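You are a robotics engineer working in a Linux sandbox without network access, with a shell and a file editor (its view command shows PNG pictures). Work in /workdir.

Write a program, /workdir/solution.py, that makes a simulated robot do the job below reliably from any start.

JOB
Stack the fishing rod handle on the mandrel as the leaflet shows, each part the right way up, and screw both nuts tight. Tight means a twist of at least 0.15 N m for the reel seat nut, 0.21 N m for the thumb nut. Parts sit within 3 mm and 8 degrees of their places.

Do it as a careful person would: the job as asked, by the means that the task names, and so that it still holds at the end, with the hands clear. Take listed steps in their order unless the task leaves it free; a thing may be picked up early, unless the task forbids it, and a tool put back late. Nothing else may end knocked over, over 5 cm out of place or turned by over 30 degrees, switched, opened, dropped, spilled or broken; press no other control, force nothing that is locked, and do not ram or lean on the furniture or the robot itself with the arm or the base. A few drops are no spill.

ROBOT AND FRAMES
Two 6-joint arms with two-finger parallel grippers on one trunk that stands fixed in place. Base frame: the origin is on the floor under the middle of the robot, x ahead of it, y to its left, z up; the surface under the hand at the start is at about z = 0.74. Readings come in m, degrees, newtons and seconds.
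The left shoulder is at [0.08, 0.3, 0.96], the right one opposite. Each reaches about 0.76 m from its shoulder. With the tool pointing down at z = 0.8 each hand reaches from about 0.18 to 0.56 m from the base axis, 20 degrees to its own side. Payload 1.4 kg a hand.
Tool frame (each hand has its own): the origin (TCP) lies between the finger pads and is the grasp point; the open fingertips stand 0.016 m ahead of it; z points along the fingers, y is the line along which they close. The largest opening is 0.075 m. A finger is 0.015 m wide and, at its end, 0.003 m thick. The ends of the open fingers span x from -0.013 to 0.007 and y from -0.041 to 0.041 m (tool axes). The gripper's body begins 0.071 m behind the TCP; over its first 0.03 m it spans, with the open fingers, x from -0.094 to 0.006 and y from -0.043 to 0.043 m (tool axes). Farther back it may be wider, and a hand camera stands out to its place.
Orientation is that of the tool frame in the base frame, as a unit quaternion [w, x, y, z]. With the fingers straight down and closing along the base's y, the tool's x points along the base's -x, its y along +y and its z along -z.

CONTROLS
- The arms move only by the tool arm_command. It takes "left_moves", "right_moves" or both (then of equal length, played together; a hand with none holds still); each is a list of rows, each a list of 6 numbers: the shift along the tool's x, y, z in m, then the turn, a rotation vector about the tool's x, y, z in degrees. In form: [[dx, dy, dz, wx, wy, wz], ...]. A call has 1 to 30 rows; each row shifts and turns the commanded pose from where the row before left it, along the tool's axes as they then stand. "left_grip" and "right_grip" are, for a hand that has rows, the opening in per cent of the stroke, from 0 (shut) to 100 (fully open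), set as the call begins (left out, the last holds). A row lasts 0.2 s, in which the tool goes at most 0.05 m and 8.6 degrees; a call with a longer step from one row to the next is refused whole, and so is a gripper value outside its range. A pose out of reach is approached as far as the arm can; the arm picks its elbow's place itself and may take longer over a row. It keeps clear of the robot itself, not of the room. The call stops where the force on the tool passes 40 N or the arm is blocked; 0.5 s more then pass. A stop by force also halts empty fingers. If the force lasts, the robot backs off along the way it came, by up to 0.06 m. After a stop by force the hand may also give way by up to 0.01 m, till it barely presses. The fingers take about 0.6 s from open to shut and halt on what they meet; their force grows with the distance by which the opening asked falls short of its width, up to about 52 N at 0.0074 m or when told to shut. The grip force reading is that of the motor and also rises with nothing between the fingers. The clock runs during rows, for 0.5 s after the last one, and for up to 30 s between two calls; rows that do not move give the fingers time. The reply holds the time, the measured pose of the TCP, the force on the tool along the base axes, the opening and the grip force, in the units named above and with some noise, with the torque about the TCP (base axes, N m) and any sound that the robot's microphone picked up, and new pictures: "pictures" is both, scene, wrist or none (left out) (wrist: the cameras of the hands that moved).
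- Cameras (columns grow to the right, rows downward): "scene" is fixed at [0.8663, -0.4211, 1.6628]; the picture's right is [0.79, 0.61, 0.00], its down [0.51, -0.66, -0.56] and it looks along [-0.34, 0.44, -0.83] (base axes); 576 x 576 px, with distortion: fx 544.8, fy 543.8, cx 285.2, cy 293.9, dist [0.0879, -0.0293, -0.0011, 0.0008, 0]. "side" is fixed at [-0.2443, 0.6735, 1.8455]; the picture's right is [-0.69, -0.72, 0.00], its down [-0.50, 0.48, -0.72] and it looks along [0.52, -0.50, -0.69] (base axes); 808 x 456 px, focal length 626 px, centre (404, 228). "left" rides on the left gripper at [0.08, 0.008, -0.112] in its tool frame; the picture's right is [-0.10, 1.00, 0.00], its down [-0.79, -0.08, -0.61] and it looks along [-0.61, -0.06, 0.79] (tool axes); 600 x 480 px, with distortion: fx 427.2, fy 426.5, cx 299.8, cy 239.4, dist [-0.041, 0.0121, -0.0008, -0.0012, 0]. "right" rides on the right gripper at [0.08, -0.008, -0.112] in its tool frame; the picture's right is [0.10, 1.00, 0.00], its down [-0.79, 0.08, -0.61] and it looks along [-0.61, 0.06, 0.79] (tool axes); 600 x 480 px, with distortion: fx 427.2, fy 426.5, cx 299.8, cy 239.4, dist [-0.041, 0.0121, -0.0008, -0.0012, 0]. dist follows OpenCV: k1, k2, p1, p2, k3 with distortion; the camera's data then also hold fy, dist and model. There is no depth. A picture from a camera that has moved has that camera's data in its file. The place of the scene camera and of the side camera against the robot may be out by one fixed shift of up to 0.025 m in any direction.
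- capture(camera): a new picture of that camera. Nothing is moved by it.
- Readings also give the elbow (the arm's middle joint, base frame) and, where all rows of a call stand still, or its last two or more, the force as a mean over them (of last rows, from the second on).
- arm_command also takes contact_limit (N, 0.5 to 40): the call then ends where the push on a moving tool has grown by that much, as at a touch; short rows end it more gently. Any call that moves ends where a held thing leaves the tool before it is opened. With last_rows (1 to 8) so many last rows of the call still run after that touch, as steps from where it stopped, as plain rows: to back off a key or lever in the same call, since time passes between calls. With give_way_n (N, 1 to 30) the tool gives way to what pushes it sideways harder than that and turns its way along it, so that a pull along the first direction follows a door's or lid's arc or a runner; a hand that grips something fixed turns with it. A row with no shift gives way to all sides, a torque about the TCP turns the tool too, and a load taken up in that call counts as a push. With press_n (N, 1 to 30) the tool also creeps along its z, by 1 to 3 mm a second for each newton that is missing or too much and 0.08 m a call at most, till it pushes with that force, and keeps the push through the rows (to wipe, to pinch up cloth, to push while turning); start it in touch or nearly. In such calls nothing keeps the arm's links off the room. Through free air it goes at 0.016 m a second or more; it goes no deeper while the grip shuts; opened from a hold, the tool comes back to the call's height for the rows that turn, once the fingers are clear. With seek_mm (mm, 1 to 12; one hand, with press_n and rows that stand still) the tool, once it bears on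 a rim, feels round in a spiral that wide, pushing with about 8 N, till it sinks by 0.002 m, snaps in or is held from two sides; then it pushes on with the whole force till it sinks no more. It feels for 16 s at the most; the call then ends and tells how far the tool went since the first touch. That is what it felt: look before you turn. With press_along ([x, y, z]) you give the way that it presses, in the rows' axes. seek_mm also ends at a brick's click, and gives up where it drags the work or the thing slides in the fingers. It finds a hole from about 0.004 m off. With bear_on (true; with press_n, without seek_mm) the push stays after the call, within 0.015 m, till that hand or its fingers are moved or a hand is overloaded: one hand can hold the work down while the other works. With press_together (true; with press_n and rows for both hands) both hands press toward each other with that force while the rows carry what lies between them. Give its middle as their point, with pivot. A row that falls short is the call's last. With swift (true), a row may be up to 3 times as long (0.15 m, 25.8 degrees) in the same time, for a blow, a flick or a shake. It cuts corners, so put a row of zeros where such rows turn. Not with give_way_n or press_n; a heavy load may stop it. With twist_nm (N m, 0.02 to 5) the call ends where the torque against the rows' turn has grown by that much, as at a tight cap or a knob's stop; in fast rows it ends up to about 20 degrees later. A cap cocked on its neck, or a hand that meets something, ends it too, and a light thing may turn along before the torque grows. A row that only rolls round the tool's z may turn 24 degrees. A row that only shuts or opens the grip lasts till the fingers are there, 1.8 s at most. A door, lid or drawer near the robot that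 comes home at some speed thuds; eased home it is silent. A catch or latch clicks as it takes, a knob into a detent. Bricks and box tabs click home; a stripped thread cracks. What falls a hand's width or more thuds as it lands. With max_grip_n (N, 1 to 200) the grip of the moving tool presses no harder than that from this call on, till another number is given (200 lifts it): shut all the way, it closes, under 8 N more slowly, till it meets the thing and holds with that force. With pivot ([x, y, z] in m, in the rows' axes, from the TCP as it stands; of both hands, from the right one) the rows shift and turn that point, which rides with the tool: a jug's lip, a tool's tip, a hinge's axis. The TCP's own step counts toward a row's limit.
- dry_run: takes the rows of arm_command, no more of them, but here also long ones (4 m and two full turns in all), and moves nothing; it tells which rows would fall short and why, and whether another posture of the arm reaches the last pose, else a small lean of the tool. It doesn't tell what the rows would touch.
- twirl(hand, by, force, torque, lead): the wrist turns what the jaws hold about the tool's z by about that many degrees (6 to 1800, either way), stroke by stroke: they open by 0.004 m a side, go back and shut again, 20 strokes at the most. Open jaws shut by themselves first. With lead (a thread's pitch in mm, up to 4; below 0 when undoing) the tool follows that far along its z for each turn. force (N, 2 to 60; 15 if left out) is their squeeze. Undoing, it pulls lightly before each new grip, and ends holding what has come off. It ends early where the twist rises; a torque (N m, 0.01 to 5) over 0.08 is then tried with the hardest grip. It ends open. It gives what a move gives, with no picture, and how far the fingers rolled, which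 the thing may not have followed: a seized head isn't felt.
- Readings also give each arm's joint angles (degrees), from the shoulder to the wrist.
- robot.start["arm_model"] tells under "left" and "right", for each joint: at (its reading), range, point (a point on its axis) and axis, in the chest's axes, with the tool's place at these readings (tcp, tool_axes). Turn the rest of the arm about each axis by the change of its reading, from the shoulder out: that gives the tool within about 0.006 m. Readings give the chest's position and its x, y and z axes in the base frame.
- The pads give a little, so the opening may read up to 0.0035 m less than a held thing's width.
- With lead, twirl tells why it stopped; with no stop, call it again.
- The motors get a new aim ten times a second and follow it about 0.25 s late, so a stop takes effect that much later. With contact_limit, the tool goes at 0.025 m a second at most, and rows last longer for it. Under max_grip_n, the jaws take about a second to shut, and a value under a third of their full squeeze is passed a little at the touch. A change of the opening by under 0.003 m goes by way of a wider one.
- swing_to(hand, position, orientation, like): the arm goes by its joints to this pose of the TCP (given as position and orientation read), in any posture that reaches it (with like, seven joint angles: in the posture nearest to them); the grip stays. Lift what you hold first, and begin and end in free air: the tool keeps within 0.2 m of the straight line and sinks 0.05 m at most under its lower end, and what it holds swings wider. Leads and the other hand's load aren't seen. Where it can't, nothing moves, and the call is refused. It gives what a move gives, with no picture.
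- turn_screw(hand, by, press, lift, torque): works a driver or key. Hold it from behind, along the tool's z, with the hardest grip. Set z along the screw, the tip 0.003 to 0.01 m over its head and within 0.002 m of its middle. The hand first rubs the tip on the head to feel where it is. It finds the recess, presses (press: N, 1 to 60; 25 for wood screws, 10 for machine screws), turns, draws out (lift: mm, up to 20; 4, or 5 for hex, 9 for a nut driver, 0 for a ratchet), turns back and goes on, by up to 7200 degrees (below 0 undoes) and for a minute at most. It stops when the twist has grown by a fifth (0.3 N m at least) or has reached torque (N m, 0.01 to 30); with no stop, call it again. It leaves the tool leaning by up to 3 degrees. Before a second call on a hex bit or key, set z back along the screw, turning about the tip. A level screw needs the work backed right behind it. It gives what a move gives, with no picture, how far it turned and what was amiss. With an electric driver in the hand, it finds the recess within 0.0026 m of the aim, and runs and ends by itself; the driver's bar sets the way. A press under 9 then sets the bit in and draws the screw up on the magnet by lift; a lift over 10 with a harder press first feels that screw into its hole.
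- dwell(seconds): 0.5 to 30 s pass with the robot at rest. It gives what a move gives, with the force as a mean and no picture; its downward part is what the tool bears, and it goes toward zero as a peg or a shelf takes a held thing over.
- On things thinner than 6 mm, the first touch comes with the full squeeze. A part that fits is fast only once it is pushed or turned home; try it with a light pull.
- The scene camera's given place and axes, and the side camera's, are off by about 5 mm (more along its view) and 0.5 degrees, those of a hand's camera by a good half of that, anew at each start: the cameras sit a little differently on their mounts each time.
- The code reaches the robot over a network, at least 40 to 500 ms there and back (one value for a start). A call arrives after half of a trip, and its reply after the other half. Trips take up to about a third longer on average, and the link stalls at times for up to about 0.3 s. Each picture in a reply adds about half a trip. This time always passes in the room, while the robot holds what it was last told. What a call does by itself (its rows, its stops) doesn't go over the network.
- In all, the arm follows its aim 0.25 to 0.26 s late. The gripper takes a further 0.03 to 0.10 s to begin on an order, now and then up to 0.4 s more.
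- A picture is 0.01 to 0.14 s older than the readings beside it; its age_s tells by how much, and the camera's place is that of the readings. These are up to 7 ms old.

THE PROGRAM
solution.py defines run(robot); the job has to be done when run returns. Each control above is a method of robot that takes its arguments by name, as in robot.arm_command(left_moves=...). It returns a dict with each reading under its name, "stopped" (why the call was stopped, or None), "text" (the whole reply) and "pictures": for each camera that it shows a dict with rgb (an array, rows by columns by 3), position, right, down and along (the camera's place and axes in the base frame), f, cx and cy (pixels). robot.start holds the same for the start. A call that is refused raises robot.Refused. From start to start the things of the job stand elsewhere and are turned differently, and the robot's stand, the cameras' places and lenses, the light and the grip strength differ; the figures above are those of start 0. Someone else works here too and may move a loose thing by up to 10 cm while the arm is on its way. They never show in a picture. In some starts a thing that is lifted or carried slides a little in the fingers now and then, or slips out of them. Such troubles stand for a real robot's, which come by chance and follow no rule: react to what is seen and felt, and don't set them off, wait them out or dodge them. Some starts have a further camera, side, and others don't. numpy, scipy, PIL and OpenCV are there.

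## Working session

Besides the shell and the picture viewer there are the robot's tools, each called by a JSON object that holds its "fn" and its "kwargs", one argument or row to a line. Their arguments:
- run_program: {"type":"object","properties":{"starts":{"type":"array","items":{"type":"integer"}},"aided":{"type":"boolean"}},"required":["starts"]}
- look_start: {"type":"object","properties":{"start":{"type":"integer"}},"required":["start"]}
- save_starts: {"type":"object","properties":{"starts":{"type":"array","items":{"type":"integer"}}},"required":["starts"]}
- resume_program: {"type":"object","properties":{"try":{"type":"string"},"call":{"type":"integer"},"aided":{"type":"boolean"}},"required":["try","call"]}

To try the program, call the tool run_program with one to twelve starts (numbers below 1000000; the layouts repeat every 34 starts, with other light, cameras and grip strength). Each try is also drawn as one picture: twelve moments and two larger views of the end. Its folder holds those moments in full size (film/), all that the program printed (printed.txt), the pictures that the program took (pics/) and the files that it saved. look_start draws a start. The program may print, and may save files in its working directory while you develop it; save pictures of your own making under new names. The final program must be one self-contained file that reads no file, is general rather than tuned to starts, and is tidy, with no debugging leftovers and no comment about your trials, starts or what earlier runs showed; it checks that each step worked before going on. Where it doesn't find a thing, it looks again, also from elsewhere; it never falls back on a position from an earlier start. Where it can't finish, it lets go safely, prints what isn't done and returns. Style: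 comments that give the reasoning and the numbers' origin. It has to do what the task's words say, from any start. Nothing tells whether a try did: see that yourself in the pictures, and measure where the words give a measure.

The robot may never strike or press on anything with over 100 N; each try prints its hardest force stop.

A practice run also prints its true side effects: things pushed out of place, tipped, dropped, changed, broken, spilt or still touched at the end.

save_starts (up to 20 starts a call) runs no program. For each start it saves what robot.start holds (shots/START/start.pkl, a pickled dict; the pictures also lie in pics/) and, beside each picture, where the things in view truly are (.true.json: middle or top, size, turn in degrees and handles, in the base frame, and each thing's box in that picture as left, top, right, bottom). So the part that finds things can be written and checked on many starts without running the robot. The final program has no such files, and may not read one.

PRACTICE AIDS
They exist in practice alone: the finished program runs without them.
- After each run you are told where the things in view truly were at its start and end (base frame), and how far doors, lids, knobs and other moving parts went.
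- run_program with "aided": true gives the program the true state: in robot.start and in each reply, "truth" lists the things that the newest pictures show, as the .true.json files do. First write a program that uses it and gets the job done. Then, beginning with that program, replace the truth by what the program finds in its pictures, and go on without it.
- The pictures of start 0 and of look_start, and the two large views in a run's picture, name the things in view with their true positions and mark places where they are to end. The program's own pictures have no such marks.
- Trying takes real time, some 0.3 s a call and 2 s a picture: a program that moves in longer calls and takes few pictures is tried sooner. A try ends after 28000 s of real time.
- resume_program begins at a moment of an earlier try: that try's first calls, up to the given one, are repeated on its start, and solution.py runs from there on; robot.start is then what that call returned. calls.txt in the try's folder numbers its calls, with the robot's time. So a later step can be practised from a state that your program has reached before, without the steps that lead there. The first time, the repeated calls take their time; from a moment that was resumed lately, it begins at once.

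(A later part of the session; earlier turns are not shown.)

```bash
cd /workdir && cat src/c_view.py src/d_kin.py src/e_arm.py
```

```text
# ------------------------------------------------------------------ seeing

def tints(rgb):
    """Log brightness and the log ratios red to green and green to blue; the 10 calms the grain in the dark."""
    red, green, blue = cv2.split(np.log(rgb + 10))
    return np.dstack([(red + green + blue) / 3, red - green, green - blue])


class View:
    """One picture, with the hands and the known things that may hide something in it."""

    arm = None  # the arm that carries the camera

    def __init__(self, picture, arms, screens=()):
        self.hands, self.screens = [(arm, arm.reading) for arm in arms], screens
        self.focal = np.array([picture["f"], picture.get("fy", picture["f"])])
        self.centre = np.array([picture["cx"], picture["cy"]])
        self.given = pose(picture["position"], turn_of(np.c_[picture["right"], picture["down"], picture["along"]]))
        self.nudge = np.zeros(3)  # a shift of the camera that brings known things into place
        matrix = np.diag([*self.focal, 1.0])
        matrix[:2, 2] = self.centre
        rgb, lens = np.asarray(picture["rgb"], np.float32), np.array(picture.get("dist", np.zeros(5)), float)
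        maps = cv2.initUndistortRectifyMap(matrix, lens, None, matrix, rgb.shape[1::-1], cv2.CV_32FC1)
        rgb = cv2.remap(rgb, *maps, cv2.INTER_LINEAR, borderMode=cv2.BORDER_REPLICATE)
        self.rgb = cv2.GaussianBlur(rgb, (0, 0), 0.7)
        # Gradients relative to the local brightness: black parts get edges too.
        level = cv2.GaussianBlur(rgb.mean(2), (0, 0), 4)[..., None] + 30
        self.slopes = [cv2.Sobel(self.rgb, cv2.CV_32F, 1 - k, k, scale=1 / 8) / level for k in (0, 1)]

    def camera(self):
        return moved(self.given, self.nudge)

    def pixels(self, points):
        """Pixels of points given in the camera's frame."""
        return points[..., :2] / np.maximum(points[..., 2:], 0.01) * self.focal + self.centre

    def contains(self, pixels, margin=3):
        return ((pixels > margin) & (pixels < np.array(self.rgb.shape[1::-1]) - 1 - margin)).all(-1)

    def shows(self, points):
        """Which points (base frame) are in the picture and not behind the robot or a known part."""
        camera = self.camera()
        shown = self.contains(self.pixels(apply(inverse(camera), points)))
        for arm, reading in self.hands:
            nudge, margin = (self.nudge, 0.7 * MM) if arm is self.arm else (0.0, 1.5 * MM)
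            into = inverse(moved(arm.true_pose(reading), nudge))
            shown &= ~hand_model(round(reading.gap / MM)).hides(apply(into, points), apply(into, camera[:3, 3]), margin)
        if camera[0, 3] < PLINTH[0]:
            (ahead, _, up), (edge, height) = (points - camera[:3, 3]).T, PLINTH - camera[:3:2, 3]
            shown &= up * edge > ahead * height
        for shape, foot in self.screens:
            shown &= ~shape.hides(points - foot, camera[:3, 3] - foot)
        return shown

    def sample(self, image, pixels):
        return cv2.remap(image, pixels.astype(np.float32), None, cv2.INTER_LINEAR)

    def colours(self, points):
        """The tints at points given in the base frame."""
        return tints(self.sample(self.rgb, self.pixels(apply(inverse(self.camera()), points))[None]))[0]

    def normals(self, points, tangents):
        along = unit(tangents[..., :2] - points[..., :2] / points[..., 2:] * tangents[..., 2:])
        return np.stack([-along[..., 1], along[..., 0]], -1)

    def edges(self, pixels, normals):
        """Colour contrast across the normals, less where the edge runs another way."""
        gx, gy = (self.sample(slope, pixels) for slope in self.slopes)
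        normals = normals.astype(np.float32)
        across = ((gx * normals[..., :1] + gy * normals[..., 1:]) ** 2).sum(-1)
        return np.sqrt(across) * (across / ((gx ** 2 + gy ** 2).sum(-1) + 1e-9)) ** 2


class HandView(View):
    """A picture of a hand camera, whose place follows the arm's calibration as that gets better."""

    def __init__(self, picture, arm, screens=()):
        super().__init__(picture, (arm, arm.other), screens)
        self.arm, self.reading = arm, arm.reading
        self.in_tool = inverse(self.reading.pose) @ self.given

    def tool(self):
        return self.arm.true_pose(self.reading)

    def camera(self):
        mount = self.arm.errors[6:12]
        return moved(self.tool() @ moved(self.in_tool, mount[:3], mount[3:]), self.nudge)


FAINT = 0.02


def clarity(contrast):
    """0 to 1: a faint true edge counts nearly as much as a glint."""
    return contrast ** 2 / (contrast ** 2 + FAINT ** 2)


def seen_outline(view, shape, frame, spacing=MM):
    """The outline's points and tangents in the camera's frame, and the share of it that shows."""
    camera = view.camera()
    points, tangents = shape.outline(apply(inverse(frame), camera[:3, 3]), spacing)
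    shown = np.ones(len(points), bool) if isinstance(shape, Fingers) else view.shows(apply(frame, points))
    into = inverse(camera) @ frame
    return apply(into, points[shown]), tangents[shown] @ into[:3, :3].T, shown.mean()


def shift_scores(view, shape, frame, shifts, spacing=2 * MM):
    """How much of the outline lies on edges for each shift of the frame, and the share that shows."""
    points, tangents, share = seen_outline(view, shape, frame, spacing)
    if not len(points):
        return np.zeros(len(shifts)), 0.0
    points = (points + (shifts @ view.camera()[:3, :3])[:, None]).astype(np.float32)
    return clarity(view.edges(view.pixels(points), view.normals(points, tangents))).mean(1), share


def lattice(*spans):
    """All sums of the given (direction, reach, step) ranges."""
    shifts = np.zeros((1, 3))
    for direction, reach, step in spans:
        count = int(round(reach / step))
        line = np.arange(-count, count + 1)[:, None] * step * np.asarray(direction)
        shifts = (shifts[:, None] + line).reshape(-1, 3)
    return shifts


@dataclass
class Fit:
    frame: np.ndarray
    covariance: np.ndarray
    score: float  # the share of the outline that has an edge near it
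    exactness: float  # the share that has it within about half a pixel
    length: int  # mm of the outline that show

    @property
    def evidence(self):
        """The mm of outline that match beyond chance; unlike the shares, it doesn't favour poses that hide edges."""
        return (self.score + self.exactness - 0.6) / 2 * self.length


def fit(views, shape, frame, spread, reaches=(4, 3, 2, 2, 2)):
    """Pulls the outline onto the nearest edges; spread is the prior of shift and turn."""
    start, spread = frame, np.maximum(spread, 1e-7)
    for reach in reaches:
        matrix = np.diag(spread ** -2.0)
        vector = matrix @ np.concatenate(difference(start, frame))
        marks = []
        for view in views:
            points, tangents, _ = seen_outline(view, shape, frame)
            if len(points) < 8:
                continue
            camera = view.camera()
            pixels, normals = view.pixels(points), view.normals(points, tangents)
            steps = np.arange(-reach - 0.5, reach + 0.6, 0.5)
            contrast = view.edges(pixels[:, None] + steps[:, None] * normals[:, None], normals[:, None])
            score = clarity(contrast[:, len(steps) // 2])
            contrast = cv2.GaussianBlur(contrast, (3, 1), 0)
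            left, middle, right = contrast[:, :-2], contrast[:, 1:-1], contrast[:, 2:]
            merit = np.sqrt(middle) * (middle >= left) * (middle >= right) * np.exp(-(steps[1:-1] / reach) ** 2)
            best = np.arange(len(points)), merit.argmax(1)
            bend = 2 * middle[best] - left[best] - right[best]
            miss = steps[1:-1][best[1]] + 0.25 * (right[best] - left[best]) / np.maximum(bend, 1e-9)
            weight = (merit[best] > 0) * clarity(middle[best]) / (1 + (miss / (0.4 * reach)) ** 2)
            marks += zip(score, weight * np.exp(-miss ** 2))
            slope = np.c_[normals, -(normals * points[:, :2]).sum(1) / points[:, 2]]
            slope = (slope * view.focal[0] / points[:, 2:]) @ camera[:3, :3].T
            slope = np.c_[slope, np.cross(apply(camera, points) - frame[:3, 3], slope)]
            matrix += slope.T @ (slope * weight[:, None])
            vector += slope.T @ (weight * miss)
        step = np.linalg.solve(matrix, vector)
        frame = moved(frame, step[:3], step[3:])
    return Fit(frame, np.linalg.inv(matrix), *np.mean(marks or [(0, 0)], axis=0), len(marks))


# -------------------------------------------------------------------- arms

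@dataclass(eq=False)
class Reading:
    pose: np.ndarray
    joints: np.ndarray
    gap: float
    force: np.ndarray
    torque: np.ndarray


class Linkage:
    """An arm's joints, and the errors between what is read and what is true."""

    JOINTS = [0, 1, 3, 4, 5, 6]  # the third of the seven readings is a dummy
    STIFFNESS = np.array([300, 400, 250, 14, 14, 14])  # N m per radian, from load against lag

    def __init__(self, start, side):
        model = start["arm_model"][side]
        chest = pose(start["chest position"])
        chest[:3, :3] = np.array(start["chest axes"]).T
        self.side = side
        self.rest = np.radians(model["at"])[self.JOINTS]
        self.limits = np.radians(model["range"])[self.JOINTS]
        self.points = apply(chest, np.array(model["point"])[self.JOINTS])
        self.axes = unit(np.array(model["axis"])[self.JOINTS] @ chest[:3, :3].T)
        self.rest_pose = chest @ pose(model["tcp"], turn_of(np.array(model["tool_axes"]).T))
        self.set_errors(np.zeros(15))
        self.read(start)

    def set_errors(self, errors):
        """Six joint zeros, the camera mount's shift and turn, the TCP's shift at the start."""
        self.errors, self.known = errors, {}
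        self.base = pose(self.rest_pose[:3, 3] + errors[12:] - self.chain(self.rest + errors[:6])[0][:3, 3])

    def read(self, reply):
        def value(name):
            return np.array(reply[f"{self.side}_{name}"], float)
        turn = Rotation.from_quat(np.roll(value("orientation"), -1)).as_rotvec()
        self.reading = Reading(pose(value("position"), turn), np.radians(value("joint angles"))[self.JOINTS],
                               float(value("finger_gap")), value("contact_force"), value("torque"))

    def chain(self, joints):
        """The tool's pose and each joint's point and axis."""
        frame, points, axes = np.eye(4), [], []
        for point, axis, angle in zip(self.points, self.axes, joints - self.rest):
            points.append(apply(frame, point))
            axes.append(frame[:3, :3] @ axis)
            link = pose(turn=axis * angle)
            link[:3, 3] = point - link[:3, :3] @ point
            frame = frame @ link
        return frame @ self.rest_pose, np.array(points), np.array(axes)

    def solve(self, goal):
        """Joint angles for a pose, and whether they meet it."""
        joints = self.rest.copy()
        for _ in range(40):
            frame, points, axes = self.chain(joints)
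            shift, turn = difference(goal, frame)
            miss = np.r_[shift, 0.2 * turn]  # a radian weighs as 0.2 m, the hand's length
            if np.linalg.norm(miss) < 0.05 * MM:
                return joints, True
            slope = np.r_[np.cross(axes, frame[:3, 3] - points).T, 0.2 * axes.T]
            step = np.linalg.solve(slope.T @ slope + 1e-4 * np.eye(6), slope.T @ miss)
            joints = np.clip(joints + step * min(1, 0.4 / abs(step).max()), *self.limits.T)
        return joints, False

    def true_pose(self, reading=None):
        reading = reading or self.reading
        if reading not in self.known:
            change = self.chain(reading.joints + self.errors[:6])[0] @ inverse(self.chain(reading.joints)[0])
            self.known[reading] = self.base @ change @ reading.pose
        return self.known[reading]

    def as_read(self, goal):
        """The reading at which the tool truly stands at the goal."""
        goal = inverse(self.base) @ goal
        joints = self.solve(goal)[0]
        return self.chain(joints - self.errors[:6])[0] @ inverse(self.chain(joints)[0]) @ goal

    def pushing(self, frame, force, torque=(0, 0, 0)):
        """The aim with which the tool, held at frame, exerts just this force and torque."""
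        at, points, axes = self.chain(self.solve(frame)[0])
        slope = np.r_[np.cross(axes, at[:3, 3] - points).T, axes.T]
        give = slope @ (slope.T @ np.r_[force, torque] / self.STIFFNESS)
        return moved(frame, give[:3], give[3:])

    def bearing(self, position):
        away = np.asarray(position) - self.points[0]
        return np.degrees(np.arctan2(away[1], away[0]))


class Arm(Linkage):
    """Moves one arm through poses given in the true base frame."""

    WIDEST = 75 * MM

    def __init__(self, robot, side):
        super().__init__(robot.start, side)
        self.robot = robot
        self.sign = 1 if side == "left" else -1
        self.aim = self.reading.pose  # the commanded pose, which the robot doesn't report
        self.other = None
        self.mount = np.zeros(6)
        self.load = None  # the part in the fingers
        self.grip = None  # and its pose in the tool frame
        self.origin = None  # and where it was picked up

    def rows_to(self, goal, step, turn_step):
        """Rows along the straight line from the present aim to a goal as read."""
        rows = []
        for frame in between(self.aim, goal, step, turn_step):
            change = inverse(self.aim) @ frame
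            # The robot rounds each row; rounding here too keeps the aim from drifting.
            row = np.r_[change[:3, 3].round(4), np.degrees(turn_of(change)).round(1)]
            self.aim = self.aim @ pose(row[:3], np.radians(row[3:]))
            rows.append(row.tolist())
        return rows

    def move(self, *goals, step=45 * MM, turn_step=8.0, rest=0, gap=None, **options):
        """Goes through the goals and rests for some rows; returns why it stopped short, or None."""
        rows = [row for goal in goals for row in self.rows_to(self.as_read(goal), step, turn_step)]
        rows += [[0.0] * 6] * rest
        if gap is not None:
            options[f"{self.side}_grip"] = float(np.clip(100 * gap / self.WIDEST, 0, 100))
        for first in range(0, len(rows), 30):
            options[f"{self.side}_moves"] = rows[first:first + 30]
            reply = self.robot.arm_command(**options)
            self.read(reply)
            self.other.read(reply)
            if reply["stopped"] or "out of reach" in reply["text"]:
                self.correct(1.0)
                return reply["stopped"] or "out of reach"
        return None

    def correct(self, share=0.7):
        """Counts a share of the present miss into the aim, so that the next move makes up for it."""
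        shift, turn = difference(self.reading.pose, self.aim)
        self.aim = moved(self.aim, share * shift, share * turn)

    def settle(self, goal, tolerance):
        """Works against sag and friction till the tool is at the goal; returns the miss that is left."""
        for attempt in range(4):
            if attempt:
                self.correct()
            self.move(goal, step=12 * MM, turn_step=4.0)
            miss = np.linalg.norm(difference(goal, self.true_pose())[0])
            if miss < tolerance:
                break
        return miss

    def close(self, squeeze):
        self.move(rest=1, gap=0.0, max_grip_n=float(squeeze))

    def open(self, gap):
        self.move(rest=1, gap=gap)
        self.load = None

    def holds(self, part):
        """Whether the gap fits the part; the pads give by up to 3.5 mm."""
        return 2 * part.shape.corners[:, 0].min() - 3.5 * MM < self.reading.gap < 2 * part.shape.radius + 3 * MM

    def check_load(self):
        if self.load and not self.holds(self.load):
            self.load = None
            raise Trouble("it left the fingers")

    def held(self):
        return self.true_pose() @ self.grip

    def carrying(self, foot, yaw, pitch=0.0):
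        """The tool's pose that holds the load upright at foot; pitch raises the fingers about it."""
        return leaning(foot, yaw, -pitch) @ inverse(self.grip)

    def mirrored(self, x, y, z, yaw, tilt):
        """A pose given for the left arm, on this arm's side."""
        return tool_pose([x, y * self.sign, z], yaw * self.sign, tilt)

    def reaches(self, *frames):
        """Whether each pose is in reach, 2 degrees or more inside all joint limits."""
        for frame in frames:
            joints, met = self.solve(inverse(self.base) @ frame)
            room = (joints - self.errors[:6] - self.limits.T) * [[1], [-1]]
            # The elbow is straight at 14 degrees; near that the arm falls far behind its aim.
            if not met or room.min() < np.radians(2) or joints[2] < np.radians(35):
                return False
            # The camera stands out towards the robot, and has to miss its plinth and the shoulder.
            camera = apply(frame, hand_model(0).pieces[-1])
            if (camera[:, ::2] < PLINTH).all(1).any() or np.hypot(*(camera - self.points[0]).T[:2]).min() < 70 * MM:
                return False
        return True

    def cloud(self):
        """Points on the hand, and round the wrist and forearm, which are about 80 mm thick."""
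        elbow, wrist, hand = self.chain(self.reading.joints)[1][2:5]
        line = np.r_[np.linspace(elbow, wrist, 10), np.linspace(wrist, hand, 3)]
        around = (line[:, None] + 40 * MM * np.r_[np.eye(3), -np.eye(3)]).reshape(-1, 3)
        return np.r_[apply(self.true_pose(), hand_model(round(self.reading.gap / MM)).cloud()), around]
```

```bash
cd /workdir && cat src/f_find.py src/g_cal.py
```

```text
# ------------------------------------------------------------ finding parts

RIM_Z = TRAY_Z + 13 * MM  # the middling height of a part's top rim


def plan_grid(spans, z, step):
    """A level grid of points over spans in x and y."""
    return np.stack(np.meshgrid(*[np.arange(*span, step) for span in spans], [z]), -1)[:, :, 0]


BENCH_PLAN = plan_grid(BENCH, TRAY_Z, 2 * MM)


def rims(view, count=40):
    """Middles of level circles, found in the picture redrawn as a plan at RIM_Z."""
    # Beyond 0.45 m the camera looks at the rims too flatly.
    plan = plan_grid([np.clip(span, at - 0.45, at + 0.45) for span, at in zip(BENCH, view.camera()[:2, 3])], RIM_Z, MM)
    pixels = view.pixels(apply(inverse(view.camera()), plan))
    image = np.log(view.sample(view.rgb, pixels) + 30)
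    gx, gy = (cv2.Sobel(image, cv2.CV_32F, 1 - k, k, scale=1 / 8) for k in (0, 1))
    power = (gx ** 2 + gy ** 2).sum(2)
    weight = view.contains(pixels) / (power + FAINT ** 2)
    # Edge directions as doubled angles, so that dark on light counts as light on dark.
    doubled = [(gx ** 2 - gy ** 2).sum(2) * weight, 2 * (gx * gy).sum(2) * weight]
    y, x = np.mgrid[-21:22, -21:22]
    answers = []
    for radius in np.geomspace(4.5, 19, 16):
        ring = np.exp(-(np.hypot(x, y) - radius) ** 2 / 0.7)
        answers.append(sum(cv2.filter2D(field, -1, ring / ring.sum() * wave(2 * np.arctan2(y, x)))
                           for field, wave in zip(doubled, (np.cos, np.sin))))
    places = peaks(np.max(answers, axis=0), plan, 0.35, 5)[0]
    return places[view.shows(places)][:count]


def register(view, things):
    """Nudges a fixed camera, which may be out by 25 mm and a bit, till the things show at their places."""
    right, down, along = view.given[:3, :3].T
    shifts = lattice((right, 48 * MM, 1.5 * MM), (down, 48 * MM, 1.5 * MM), (along, 40 * MM, 20 * MM))
    merit = sum(np.multiply(*shift_scores(view, shape, pose(foot), shifts, 4 * MM)) for shape, foot in things)
    view.nudge = view.nudge - shifts[merit.argmax()]


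def silhouettes(view, things):
    """A mask of the pixels that the things cover, with 2 px to spare."""
    mask = np.zeros(view.rgb.shape[:2], np.uint8)
    for shape, foot in things:
        pixels = view.pixels(apply(inverse(view.camera()), shape.cloud() + foot))
        cv2.fillConvexPoly(mask, cv2.convexHull(pixels.round().astype(np.int32)), 1)
    return cv2.dilate(mask, np.ones((5, 5)))


def arrival_map(view, later, gone, come, part):
    """0 to 1 over the bench: where a fixed camera's later picture has the part's colour, and the view hasn't.

    The things that are known to have gone or come in between are left out.
    """
    now, change, vacated = tints(later), np.inf, silhouettes(view, gone)
    # A place that has been emptied looks like its surroundings.
    emptied = np.where(vacated[..., None], cv2.inpaint(later.astype(np.uint8), vacated, 3, cv2.INPAINT_TELEA), view.rgb)
    for then in tints(view.rgb), tints(emptied):
        # The arms don't come back to quite the same pose, so edges may have shifted by a pixel.
        lowest, highest = (spread(then, np.ones((3, 3))) for spread in (cv2.erode, cv2.dilate))
        # Shadows change the brightness more than the hue.
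        change = np.minimum(change, np.linalg.norm((now - np.clip(now, lowest, highest)) / [0.2, 0.08, 0.08], axis=2))
    # Any colour counts a little, since a shiny part may mirror a lamp.
    answer = np.clip(change - 0.5, 0, 1) * (0.2 + 0.8 / (1 + part.faults(now) ** 2)) * (1 - silhouettes(view, come))
    return cv2.GaussianBlur(view.sample(answer, view.pixels(apply(inverse(view.camera()), BENCH_PLAN))), (0, 0), 4)


def peaks(answer, plan, least, apart):
    """The places and heights of an answer's peaks, that many cells apart, the highest first."""
    found = (answer == cv2.dilate(answer, np.ones((2 * apart + 1,) * 2))) & (answer > least)
    order = np.argsort(-answer[found])
    return plan[found][order], answer[found][order]


def along_ray(view, point, z):
    """Where the line of sight through the point is at the height z."""
    eye = view.camera()[:3, 3]
    return eye + (point - eye) * (z - eye[2]) / (point[2] - eye[2])


def sight_axes(view, point):
    """Unit vectors across, up and along the line of sight."""
    along = unit(point - view.camera()[:3, 3])
    across = unit(np.cross(along, UP))
    return across, np.cross(across, along), along


def find_mount(views):
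    """The camera's true seat on the gripper, from where the fingertips show."""
    found = []
    for view in views:
        tool, camera, fingers = view.tool(), view.camera(), Fingers(view.reading.gap)
        right, down, along = camera[:3, :3].T
        shifts = lattice((right, 8 * MM, 0.7 * MM), (down, 8 * MM, 0.7 * MM), (along, 10 * MM, 2 * MM))
        best = shifts[shift_scores(view, fingers, tool, shifts)[0].argmax()]
        seen = fit([view], fingers, moved(tool, best), [4 * MM] * 3 + [0.005] * 3)
        found.append(np.concatenate(difference(inverse(seen.frame) @ camera, view.in_tool)))
    return np.median(found, axis=0)


def joint_scores(views, shape, frame, shifts, spacing=2 * MM):
    """shift_scores over several views, each counted by how much of the outline it shows."""
    scores, shares = zip(*(shift_scores(view, shape, frame, shifts, spacing) for view in views))
    return np.dot(shares, scores) / (sum(shares) + 1e-9)


def find_tip(view, place, reach):
    """The mandrel's tip near a place: where the rod's flanks end in a chamfer."""
    across, up, along = sight_axes(view, place)
    shifts = lattice((across, reach, 0.25 * MM), (UP, reach, 0.25 * MM))
    flanks, end, beyond = (shift_scores(view, shape, pose(place), shifts, MM)[0]
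                           for shape in (TIP.shape, TIP_END, BEYOND_TIP))
    merit = 2 * flanks + end - 0.5 * beyond - 0.15 * (np.linalg.norm(shifts, axis=1) / reach) ** 2
    return fit([view], TIP.shape, pose(place + shifts[merit.argmax()]), [0.7 * MM] * 3 + [0.005] * 3, (2, 1.5, 1.5))


def locate(view, shape, frame, sideways, upward, turns=((0, 0, 0),)):
    """The body within reach of where it is expected, trying it with each of the turns."""
    across, up, along = sight_axes(view, frame[:3, 3])
    shifts = lattice((across, sideways, 0.5 * MM), (up, upward, 0.5 * MM), (along, 4 * MM, 4 * MM))
    merit = np.array([shift_scores(view, shape, moved(frame, turn=turn), shifts)[0] for turn in turns])
    # Of two matches that are nearly as good, the one nearer to the expected pose wins.
    merit -= 0.05 * (np.linalg.norm(shifts, axis=1) / sideways) ** 2 + 0.15 * np.linalg.norm(turns, axis=1)[:, None]
    turn, shift = np.unravel_index(merit.argmax(), merit.shape)
    spread = [2 * MM] * 3 + [0.05 if len(turns) > 1 else 0.01] * 3
    return fit([view], shape, moved(frame, shifts[shift], turns[turn]), spread, (3, 2, 2, 2))


def is_overturned(views, shape, frame):
    """Whether a body matches better, by 10 mm of outline, with its foot where the frame has its top."""
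    def lead(view):
        near = locate(view, shape, frame, 7 * MM, 7 * MM).frame
        as_given, turned = (locate(view, shape, at, 3 * MM, 7 * MM) for at in (near, shape.turned_over(near)))
        return turned.evidence - as_given.evidence
    return not shape.reversible and sum(map(lead, views)) > 10


def block_yaw(views, block, place):
    """The direction of a block's long side, from -90 to 90 degrees."""
    def score(yaw):
        return joint_scores(views, block, pose(place, np.radians(yaw) * UP), np.zeros((1, 3)))[0]
    return max(range(-90, 90, 3), key=score)


# -------------------------------------------------------------- calibration

class Sighting:
    """Where a thing showed in one view, kept relative to the camera."""

    def __init__(self, view, part, seen, above=0.0, plumb=False):
        self.view, self.part, self.above, self.score = view, part, above, seen.score
        self.relative = inverse(view.camera()) @ seen.frame
        ray = seen.frame[:3, 3] - view.camera()[:3, 3]
        covariance = seen.covariance.copy()
        covariance[:3, :3] += (0.003 ** 2 * ray @ ray) * np.eye(3) + 0.03 ** 2 * np.outer(ray, ray)
        covariance[3:, 3:] += (0.003 if plumb else 0.3) ** 2 * np.eye(3)
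        self.whitening = np.linalg.inv(np.linalg.cholesky(covariance))

    def frame(self):
        return moved(self.view.camera() @ self.relative, -self.above * UP)


def triangulate(sightings, z, doubt=2 * MM):
    """The place that agrees best with all sightings of one thing, and with a height z of that doubt."""
    weights = [(sighting.whitening.T @ sighting.whitening)[:3, :3] for sighting in sightings]
    pulls = [weight @ sighting.frame()[:3, 3] for weight, sighting in zip(weights, sightings)]
    firmness = UP / doubt ** 2
    return np.linalg.solve(sum(weights) + np.diag(firmness), sum(pulls) + firmness * z)


ERROR_SPREAD = np.r_[np.radians([0.7, 1.5, 1.0, 3.0, 1.5, 3.0]), [0.3 * MM] * 3, [0.002] * 3, [4 * MM] * 3]


def calibrate(arms, sightings):
    """Adjusts the arms' errors and the things' places till all sightings agree; returns the places."""
    parts = list(dict.fromkeys(sighting.part for sighting in sightings))
    owner = np.array([parts.index(sighting.part) for sighting in sightings])
    whitening = np.array([sighting.whitening for sighting in sightings])

    def seen_with(errors):
        for arm, own in zip(arms, errors.reshape(2, -1)):
            arm.set_errors(own)
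        frames = np.array([sighting.frame() for sighting in sightings])
        return np.c_[frames[:, :3, 3], Rotation.from_matrix(frames[:, :3, :3]).as_rotvec()]

    errors = np.concatenate([arm.errors for arm in arms])
    places = np.array([np.median(seen_with(errors)[owner == k, :3], axis=0) for k in range(len(parts))])
    places[:, 2] = [part.level for part in parts]
    expected = np.concatenate([np.r_[np.zeros(6), arm.mount, np.zeros(3)] for arm in arms] + list(places))
    firmness = np.concatenate([ERROR_SPREAD] * 2 + [[1.0, 1.0, 0.4 * MM]] * len(parts)) ** -2.0
    by_place = -np.einsum("np,ij->nipj", np.eye(len(parts))[owner], np.eye(6, 3)).reshape(len(owner), 6, -1)
    for tolerances in ((30, 15, 8, 5), (5, 3, 3), (2, 2, 2)):
        slope = np.stack([seen_with(errors + step) for step in np.eye(30) * 1e-5], -1)
        seen = seen_with(errors)
        slope = whitening @ np.concatenate([(slope - seen[..., None]) / 1e-5, by_place], -1)
        miss = np.einsum("nij,nj->ni", whitening, seen - np.c_[places[owner], 0 * places[owner]])
        step = np.zeros(len(expected))
        for tolerance in tolerances:
            weight = 1 / (1 + ((miss + slope @ step) ** 2).sum(1) / tolerance ** 2)
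            matrix = np.einsum("n,nij,nik->jk", weight, slope, slope) + np.diag(firmness)
            pull = firmness * (expected - np.r_[errors, places.ravel()])
            step = np.linalg.solve(matrix, pull - np.einsum("n,nij,ni->j", weight, slope, miss))
        errors, places = errors + step[:30], places + step[30:].reshape(-1, 3)
    seen_with(errors)
    return dict(zip(parts, places)), weight


def colour_fault(view, part, frame):
    """How far the colour of what shows there is from the part's; middling where it is hidden."""
    points = apply(frame, part.shape.surface(apply(inverse(frame), view.camera()[:3, 3])))
    points = points[view.shows(points)]
    return part.faults(np.median(view.colours(points), axis=0)) if len(points) > 4 else 0.5


def detect(view, parts):
    """Sightings of everything in the view that looks like one of the parts, standing upright."""
    sightings = []
    for rim, part in product(rims(view), {part.name: part for part in parts}.values()):
        for height in set(part.shape.rims[-2:, 1]):
            frame = pose(along_ray(view, rim, part.level + height) - height * UP)
            if colour_fault(view, part, frame) > 1.5:
                continue
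            across, up, along = sight_axes(view, rim)
            shifts = lattice((across, 1.5 * MM, 0.5 * MM), (up, 1.5 * MM, 0.5 * MM), (along, 15 * MM, 15 * MM))
            scores, share = shift_scores(view, part.shape, frame, shifts)
            if share < 0.6 or scores.max() < 0.6:
                continue
            seen = fit([view], part.shape, moved(frame, shifts[scores.argmax()]), [5 * MM] * 3 + [0.02] * 3)
            seen.score -= 0.25 * colour_fault(view, part, seen.frame)
            if seen.score > 0.6:
                sightings.append(Sighting(view, part, seen))
    return sightings


def assign(sightings, parts):
    """Gives each part the place where most speaks for it; returns the sightings that agree."""
    places, best = [], {}
    for sighting in sorted(sightings, key=lambda sighting: -sighting.score):
        at = along_ray(sighting.view, sighting.frame()[:3, 3], sighting.part.level)[:2]
        near = [k for k, place in enumerate(places) if np.linalg.norm(place - at) < 14 * MM]
        if not near:
            places.append(at)
        key = near[0] if near else len(places) - 1, sighting.part.name
        best.setdefault(key, {}).setdefault(sighting.view, sighting)
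    evidence = np.array([[sum((sighting.score - 0.6) ** 2 for sighting in best.get((k, part.name), {}).values())
                          for part in parts] for k in range(len(places))]).reshape(len(places), len(parts))
    agreed = []
    for k, p in zip(*linear_sum_assignment(-evidence)):
        if evidence[k, p] > 0.2 ** 2:
            for sighting in best[k, parts[p].name].values():
                agreed.append(copy(sighting))
                agreed[-1].part = parts[p]
    return agreed


def likeness(part, views, fits):
    """How well outline and colour speak for the part: 0.6 to 0.9 for the real one, less if little of it shows."""
    shares = [seen_outline(view, part.shape, seen.frame, 2 * MM)[2] for view, seen in zip(views, fits)]
    marks = [0.6 * seen.score + 0.4 * seen.exactness - 0.12 * colour_fault(view, part, seen.frame)
             for view, seen in zip(views, fits)]
    # A ring that leans away shows as a few straight lines, like many other things; and it needs a prop.
    propped = 0.25 < abs(fits[0].frame[2, 2]) < 0.99
    return np.dot(shares, marks) / max(sum(shares), 0.3 + 0.5 * len(views)) - 0.05 * propped


def any_way_up(view, part, spot):
    """Fits of the part over a spot, best first: upright, propped on an edge, on its side, upside down."""
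    shape, along = part.shape, sight_axes(view, spot)[2]
    reach = max(shape.height / 2, shape.radius)
    fits = []
    for lean in (0, 30, 60, 93, 180) if shape.height > 5 * MM else (0, 20, 40):
        found = []
        # From one yaw to the next, no point of the outline moves by more than about 3 mm.
        count = int(2 * np.pi * reach * np.sin(np.radians(lean)) / (3 * MM)) + 1
        for yaw in np.linspace(0, 360, count, endpoint=False):
            frame = leaning(spot, yaw, lean) @ pose(-shape.middle)
            across = unit(np.cross(along, frame[:3, 2]))
            shifts = lattice((across, shape.radius, MM), (np.cross(across, along), reach, reach / 14))
            scores, share = shift_scores(view, shape, frame, shifts, 4 * MM)
            found.append((scores.max() * min(share / 0.6, 1), moved(frame, shifts[scores.argmax()])))
        for _, frame in sorted(found, key=lambda pair: -pair[0])[:3]:
            # One view can't tell the table from a tray, so the part is set between the two.
            middle = apply(frame, shape.middle)
            resting = along_ray(view, middle, middle[2] - shape.lowest(frame) + (TABLE_Z + TRAY_Z) / 2)
            spread = [6 * MM] * 3 + [0.15 if lean % 180 else 0.005] * 3
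            fits.append(fit([view], shape, moved(frame, resting - middle), spread))
    return sorted(fits, key=lambda seen: -likeness(part, [view], [seen]))


def examine(views, part, spot):
    """The likeness and the frame of the part in the pose near a spot that all views bear out best."""
    def borne_out(guess):
        sightings = [Sighting(view, part, locate(view, part.shape, guess, 14 * MM, 8 * MM)) for view in views]
        frame = moved(guess, triangulate(sightings, guess[2, 3], 10 * MM) - guess[:3, 3])
        return likeness(part, views, [locate(view, part.shape, frame, 2 * MM, 2 * MM) for view in views]), frame

    found = [borne_out(seen.frame) for view in views for seen in any_way_up(view, part, spot)[:4]]
    # In doubt a part stands as it was laid out.
    best = max(found, key=lambda pair: pair[0] + 0.01 * pair[1][2, 2])
    return borne_out(part.shape.turned_over(best[1])) if is_overturned(views, part.shape, best[1]) else best
```

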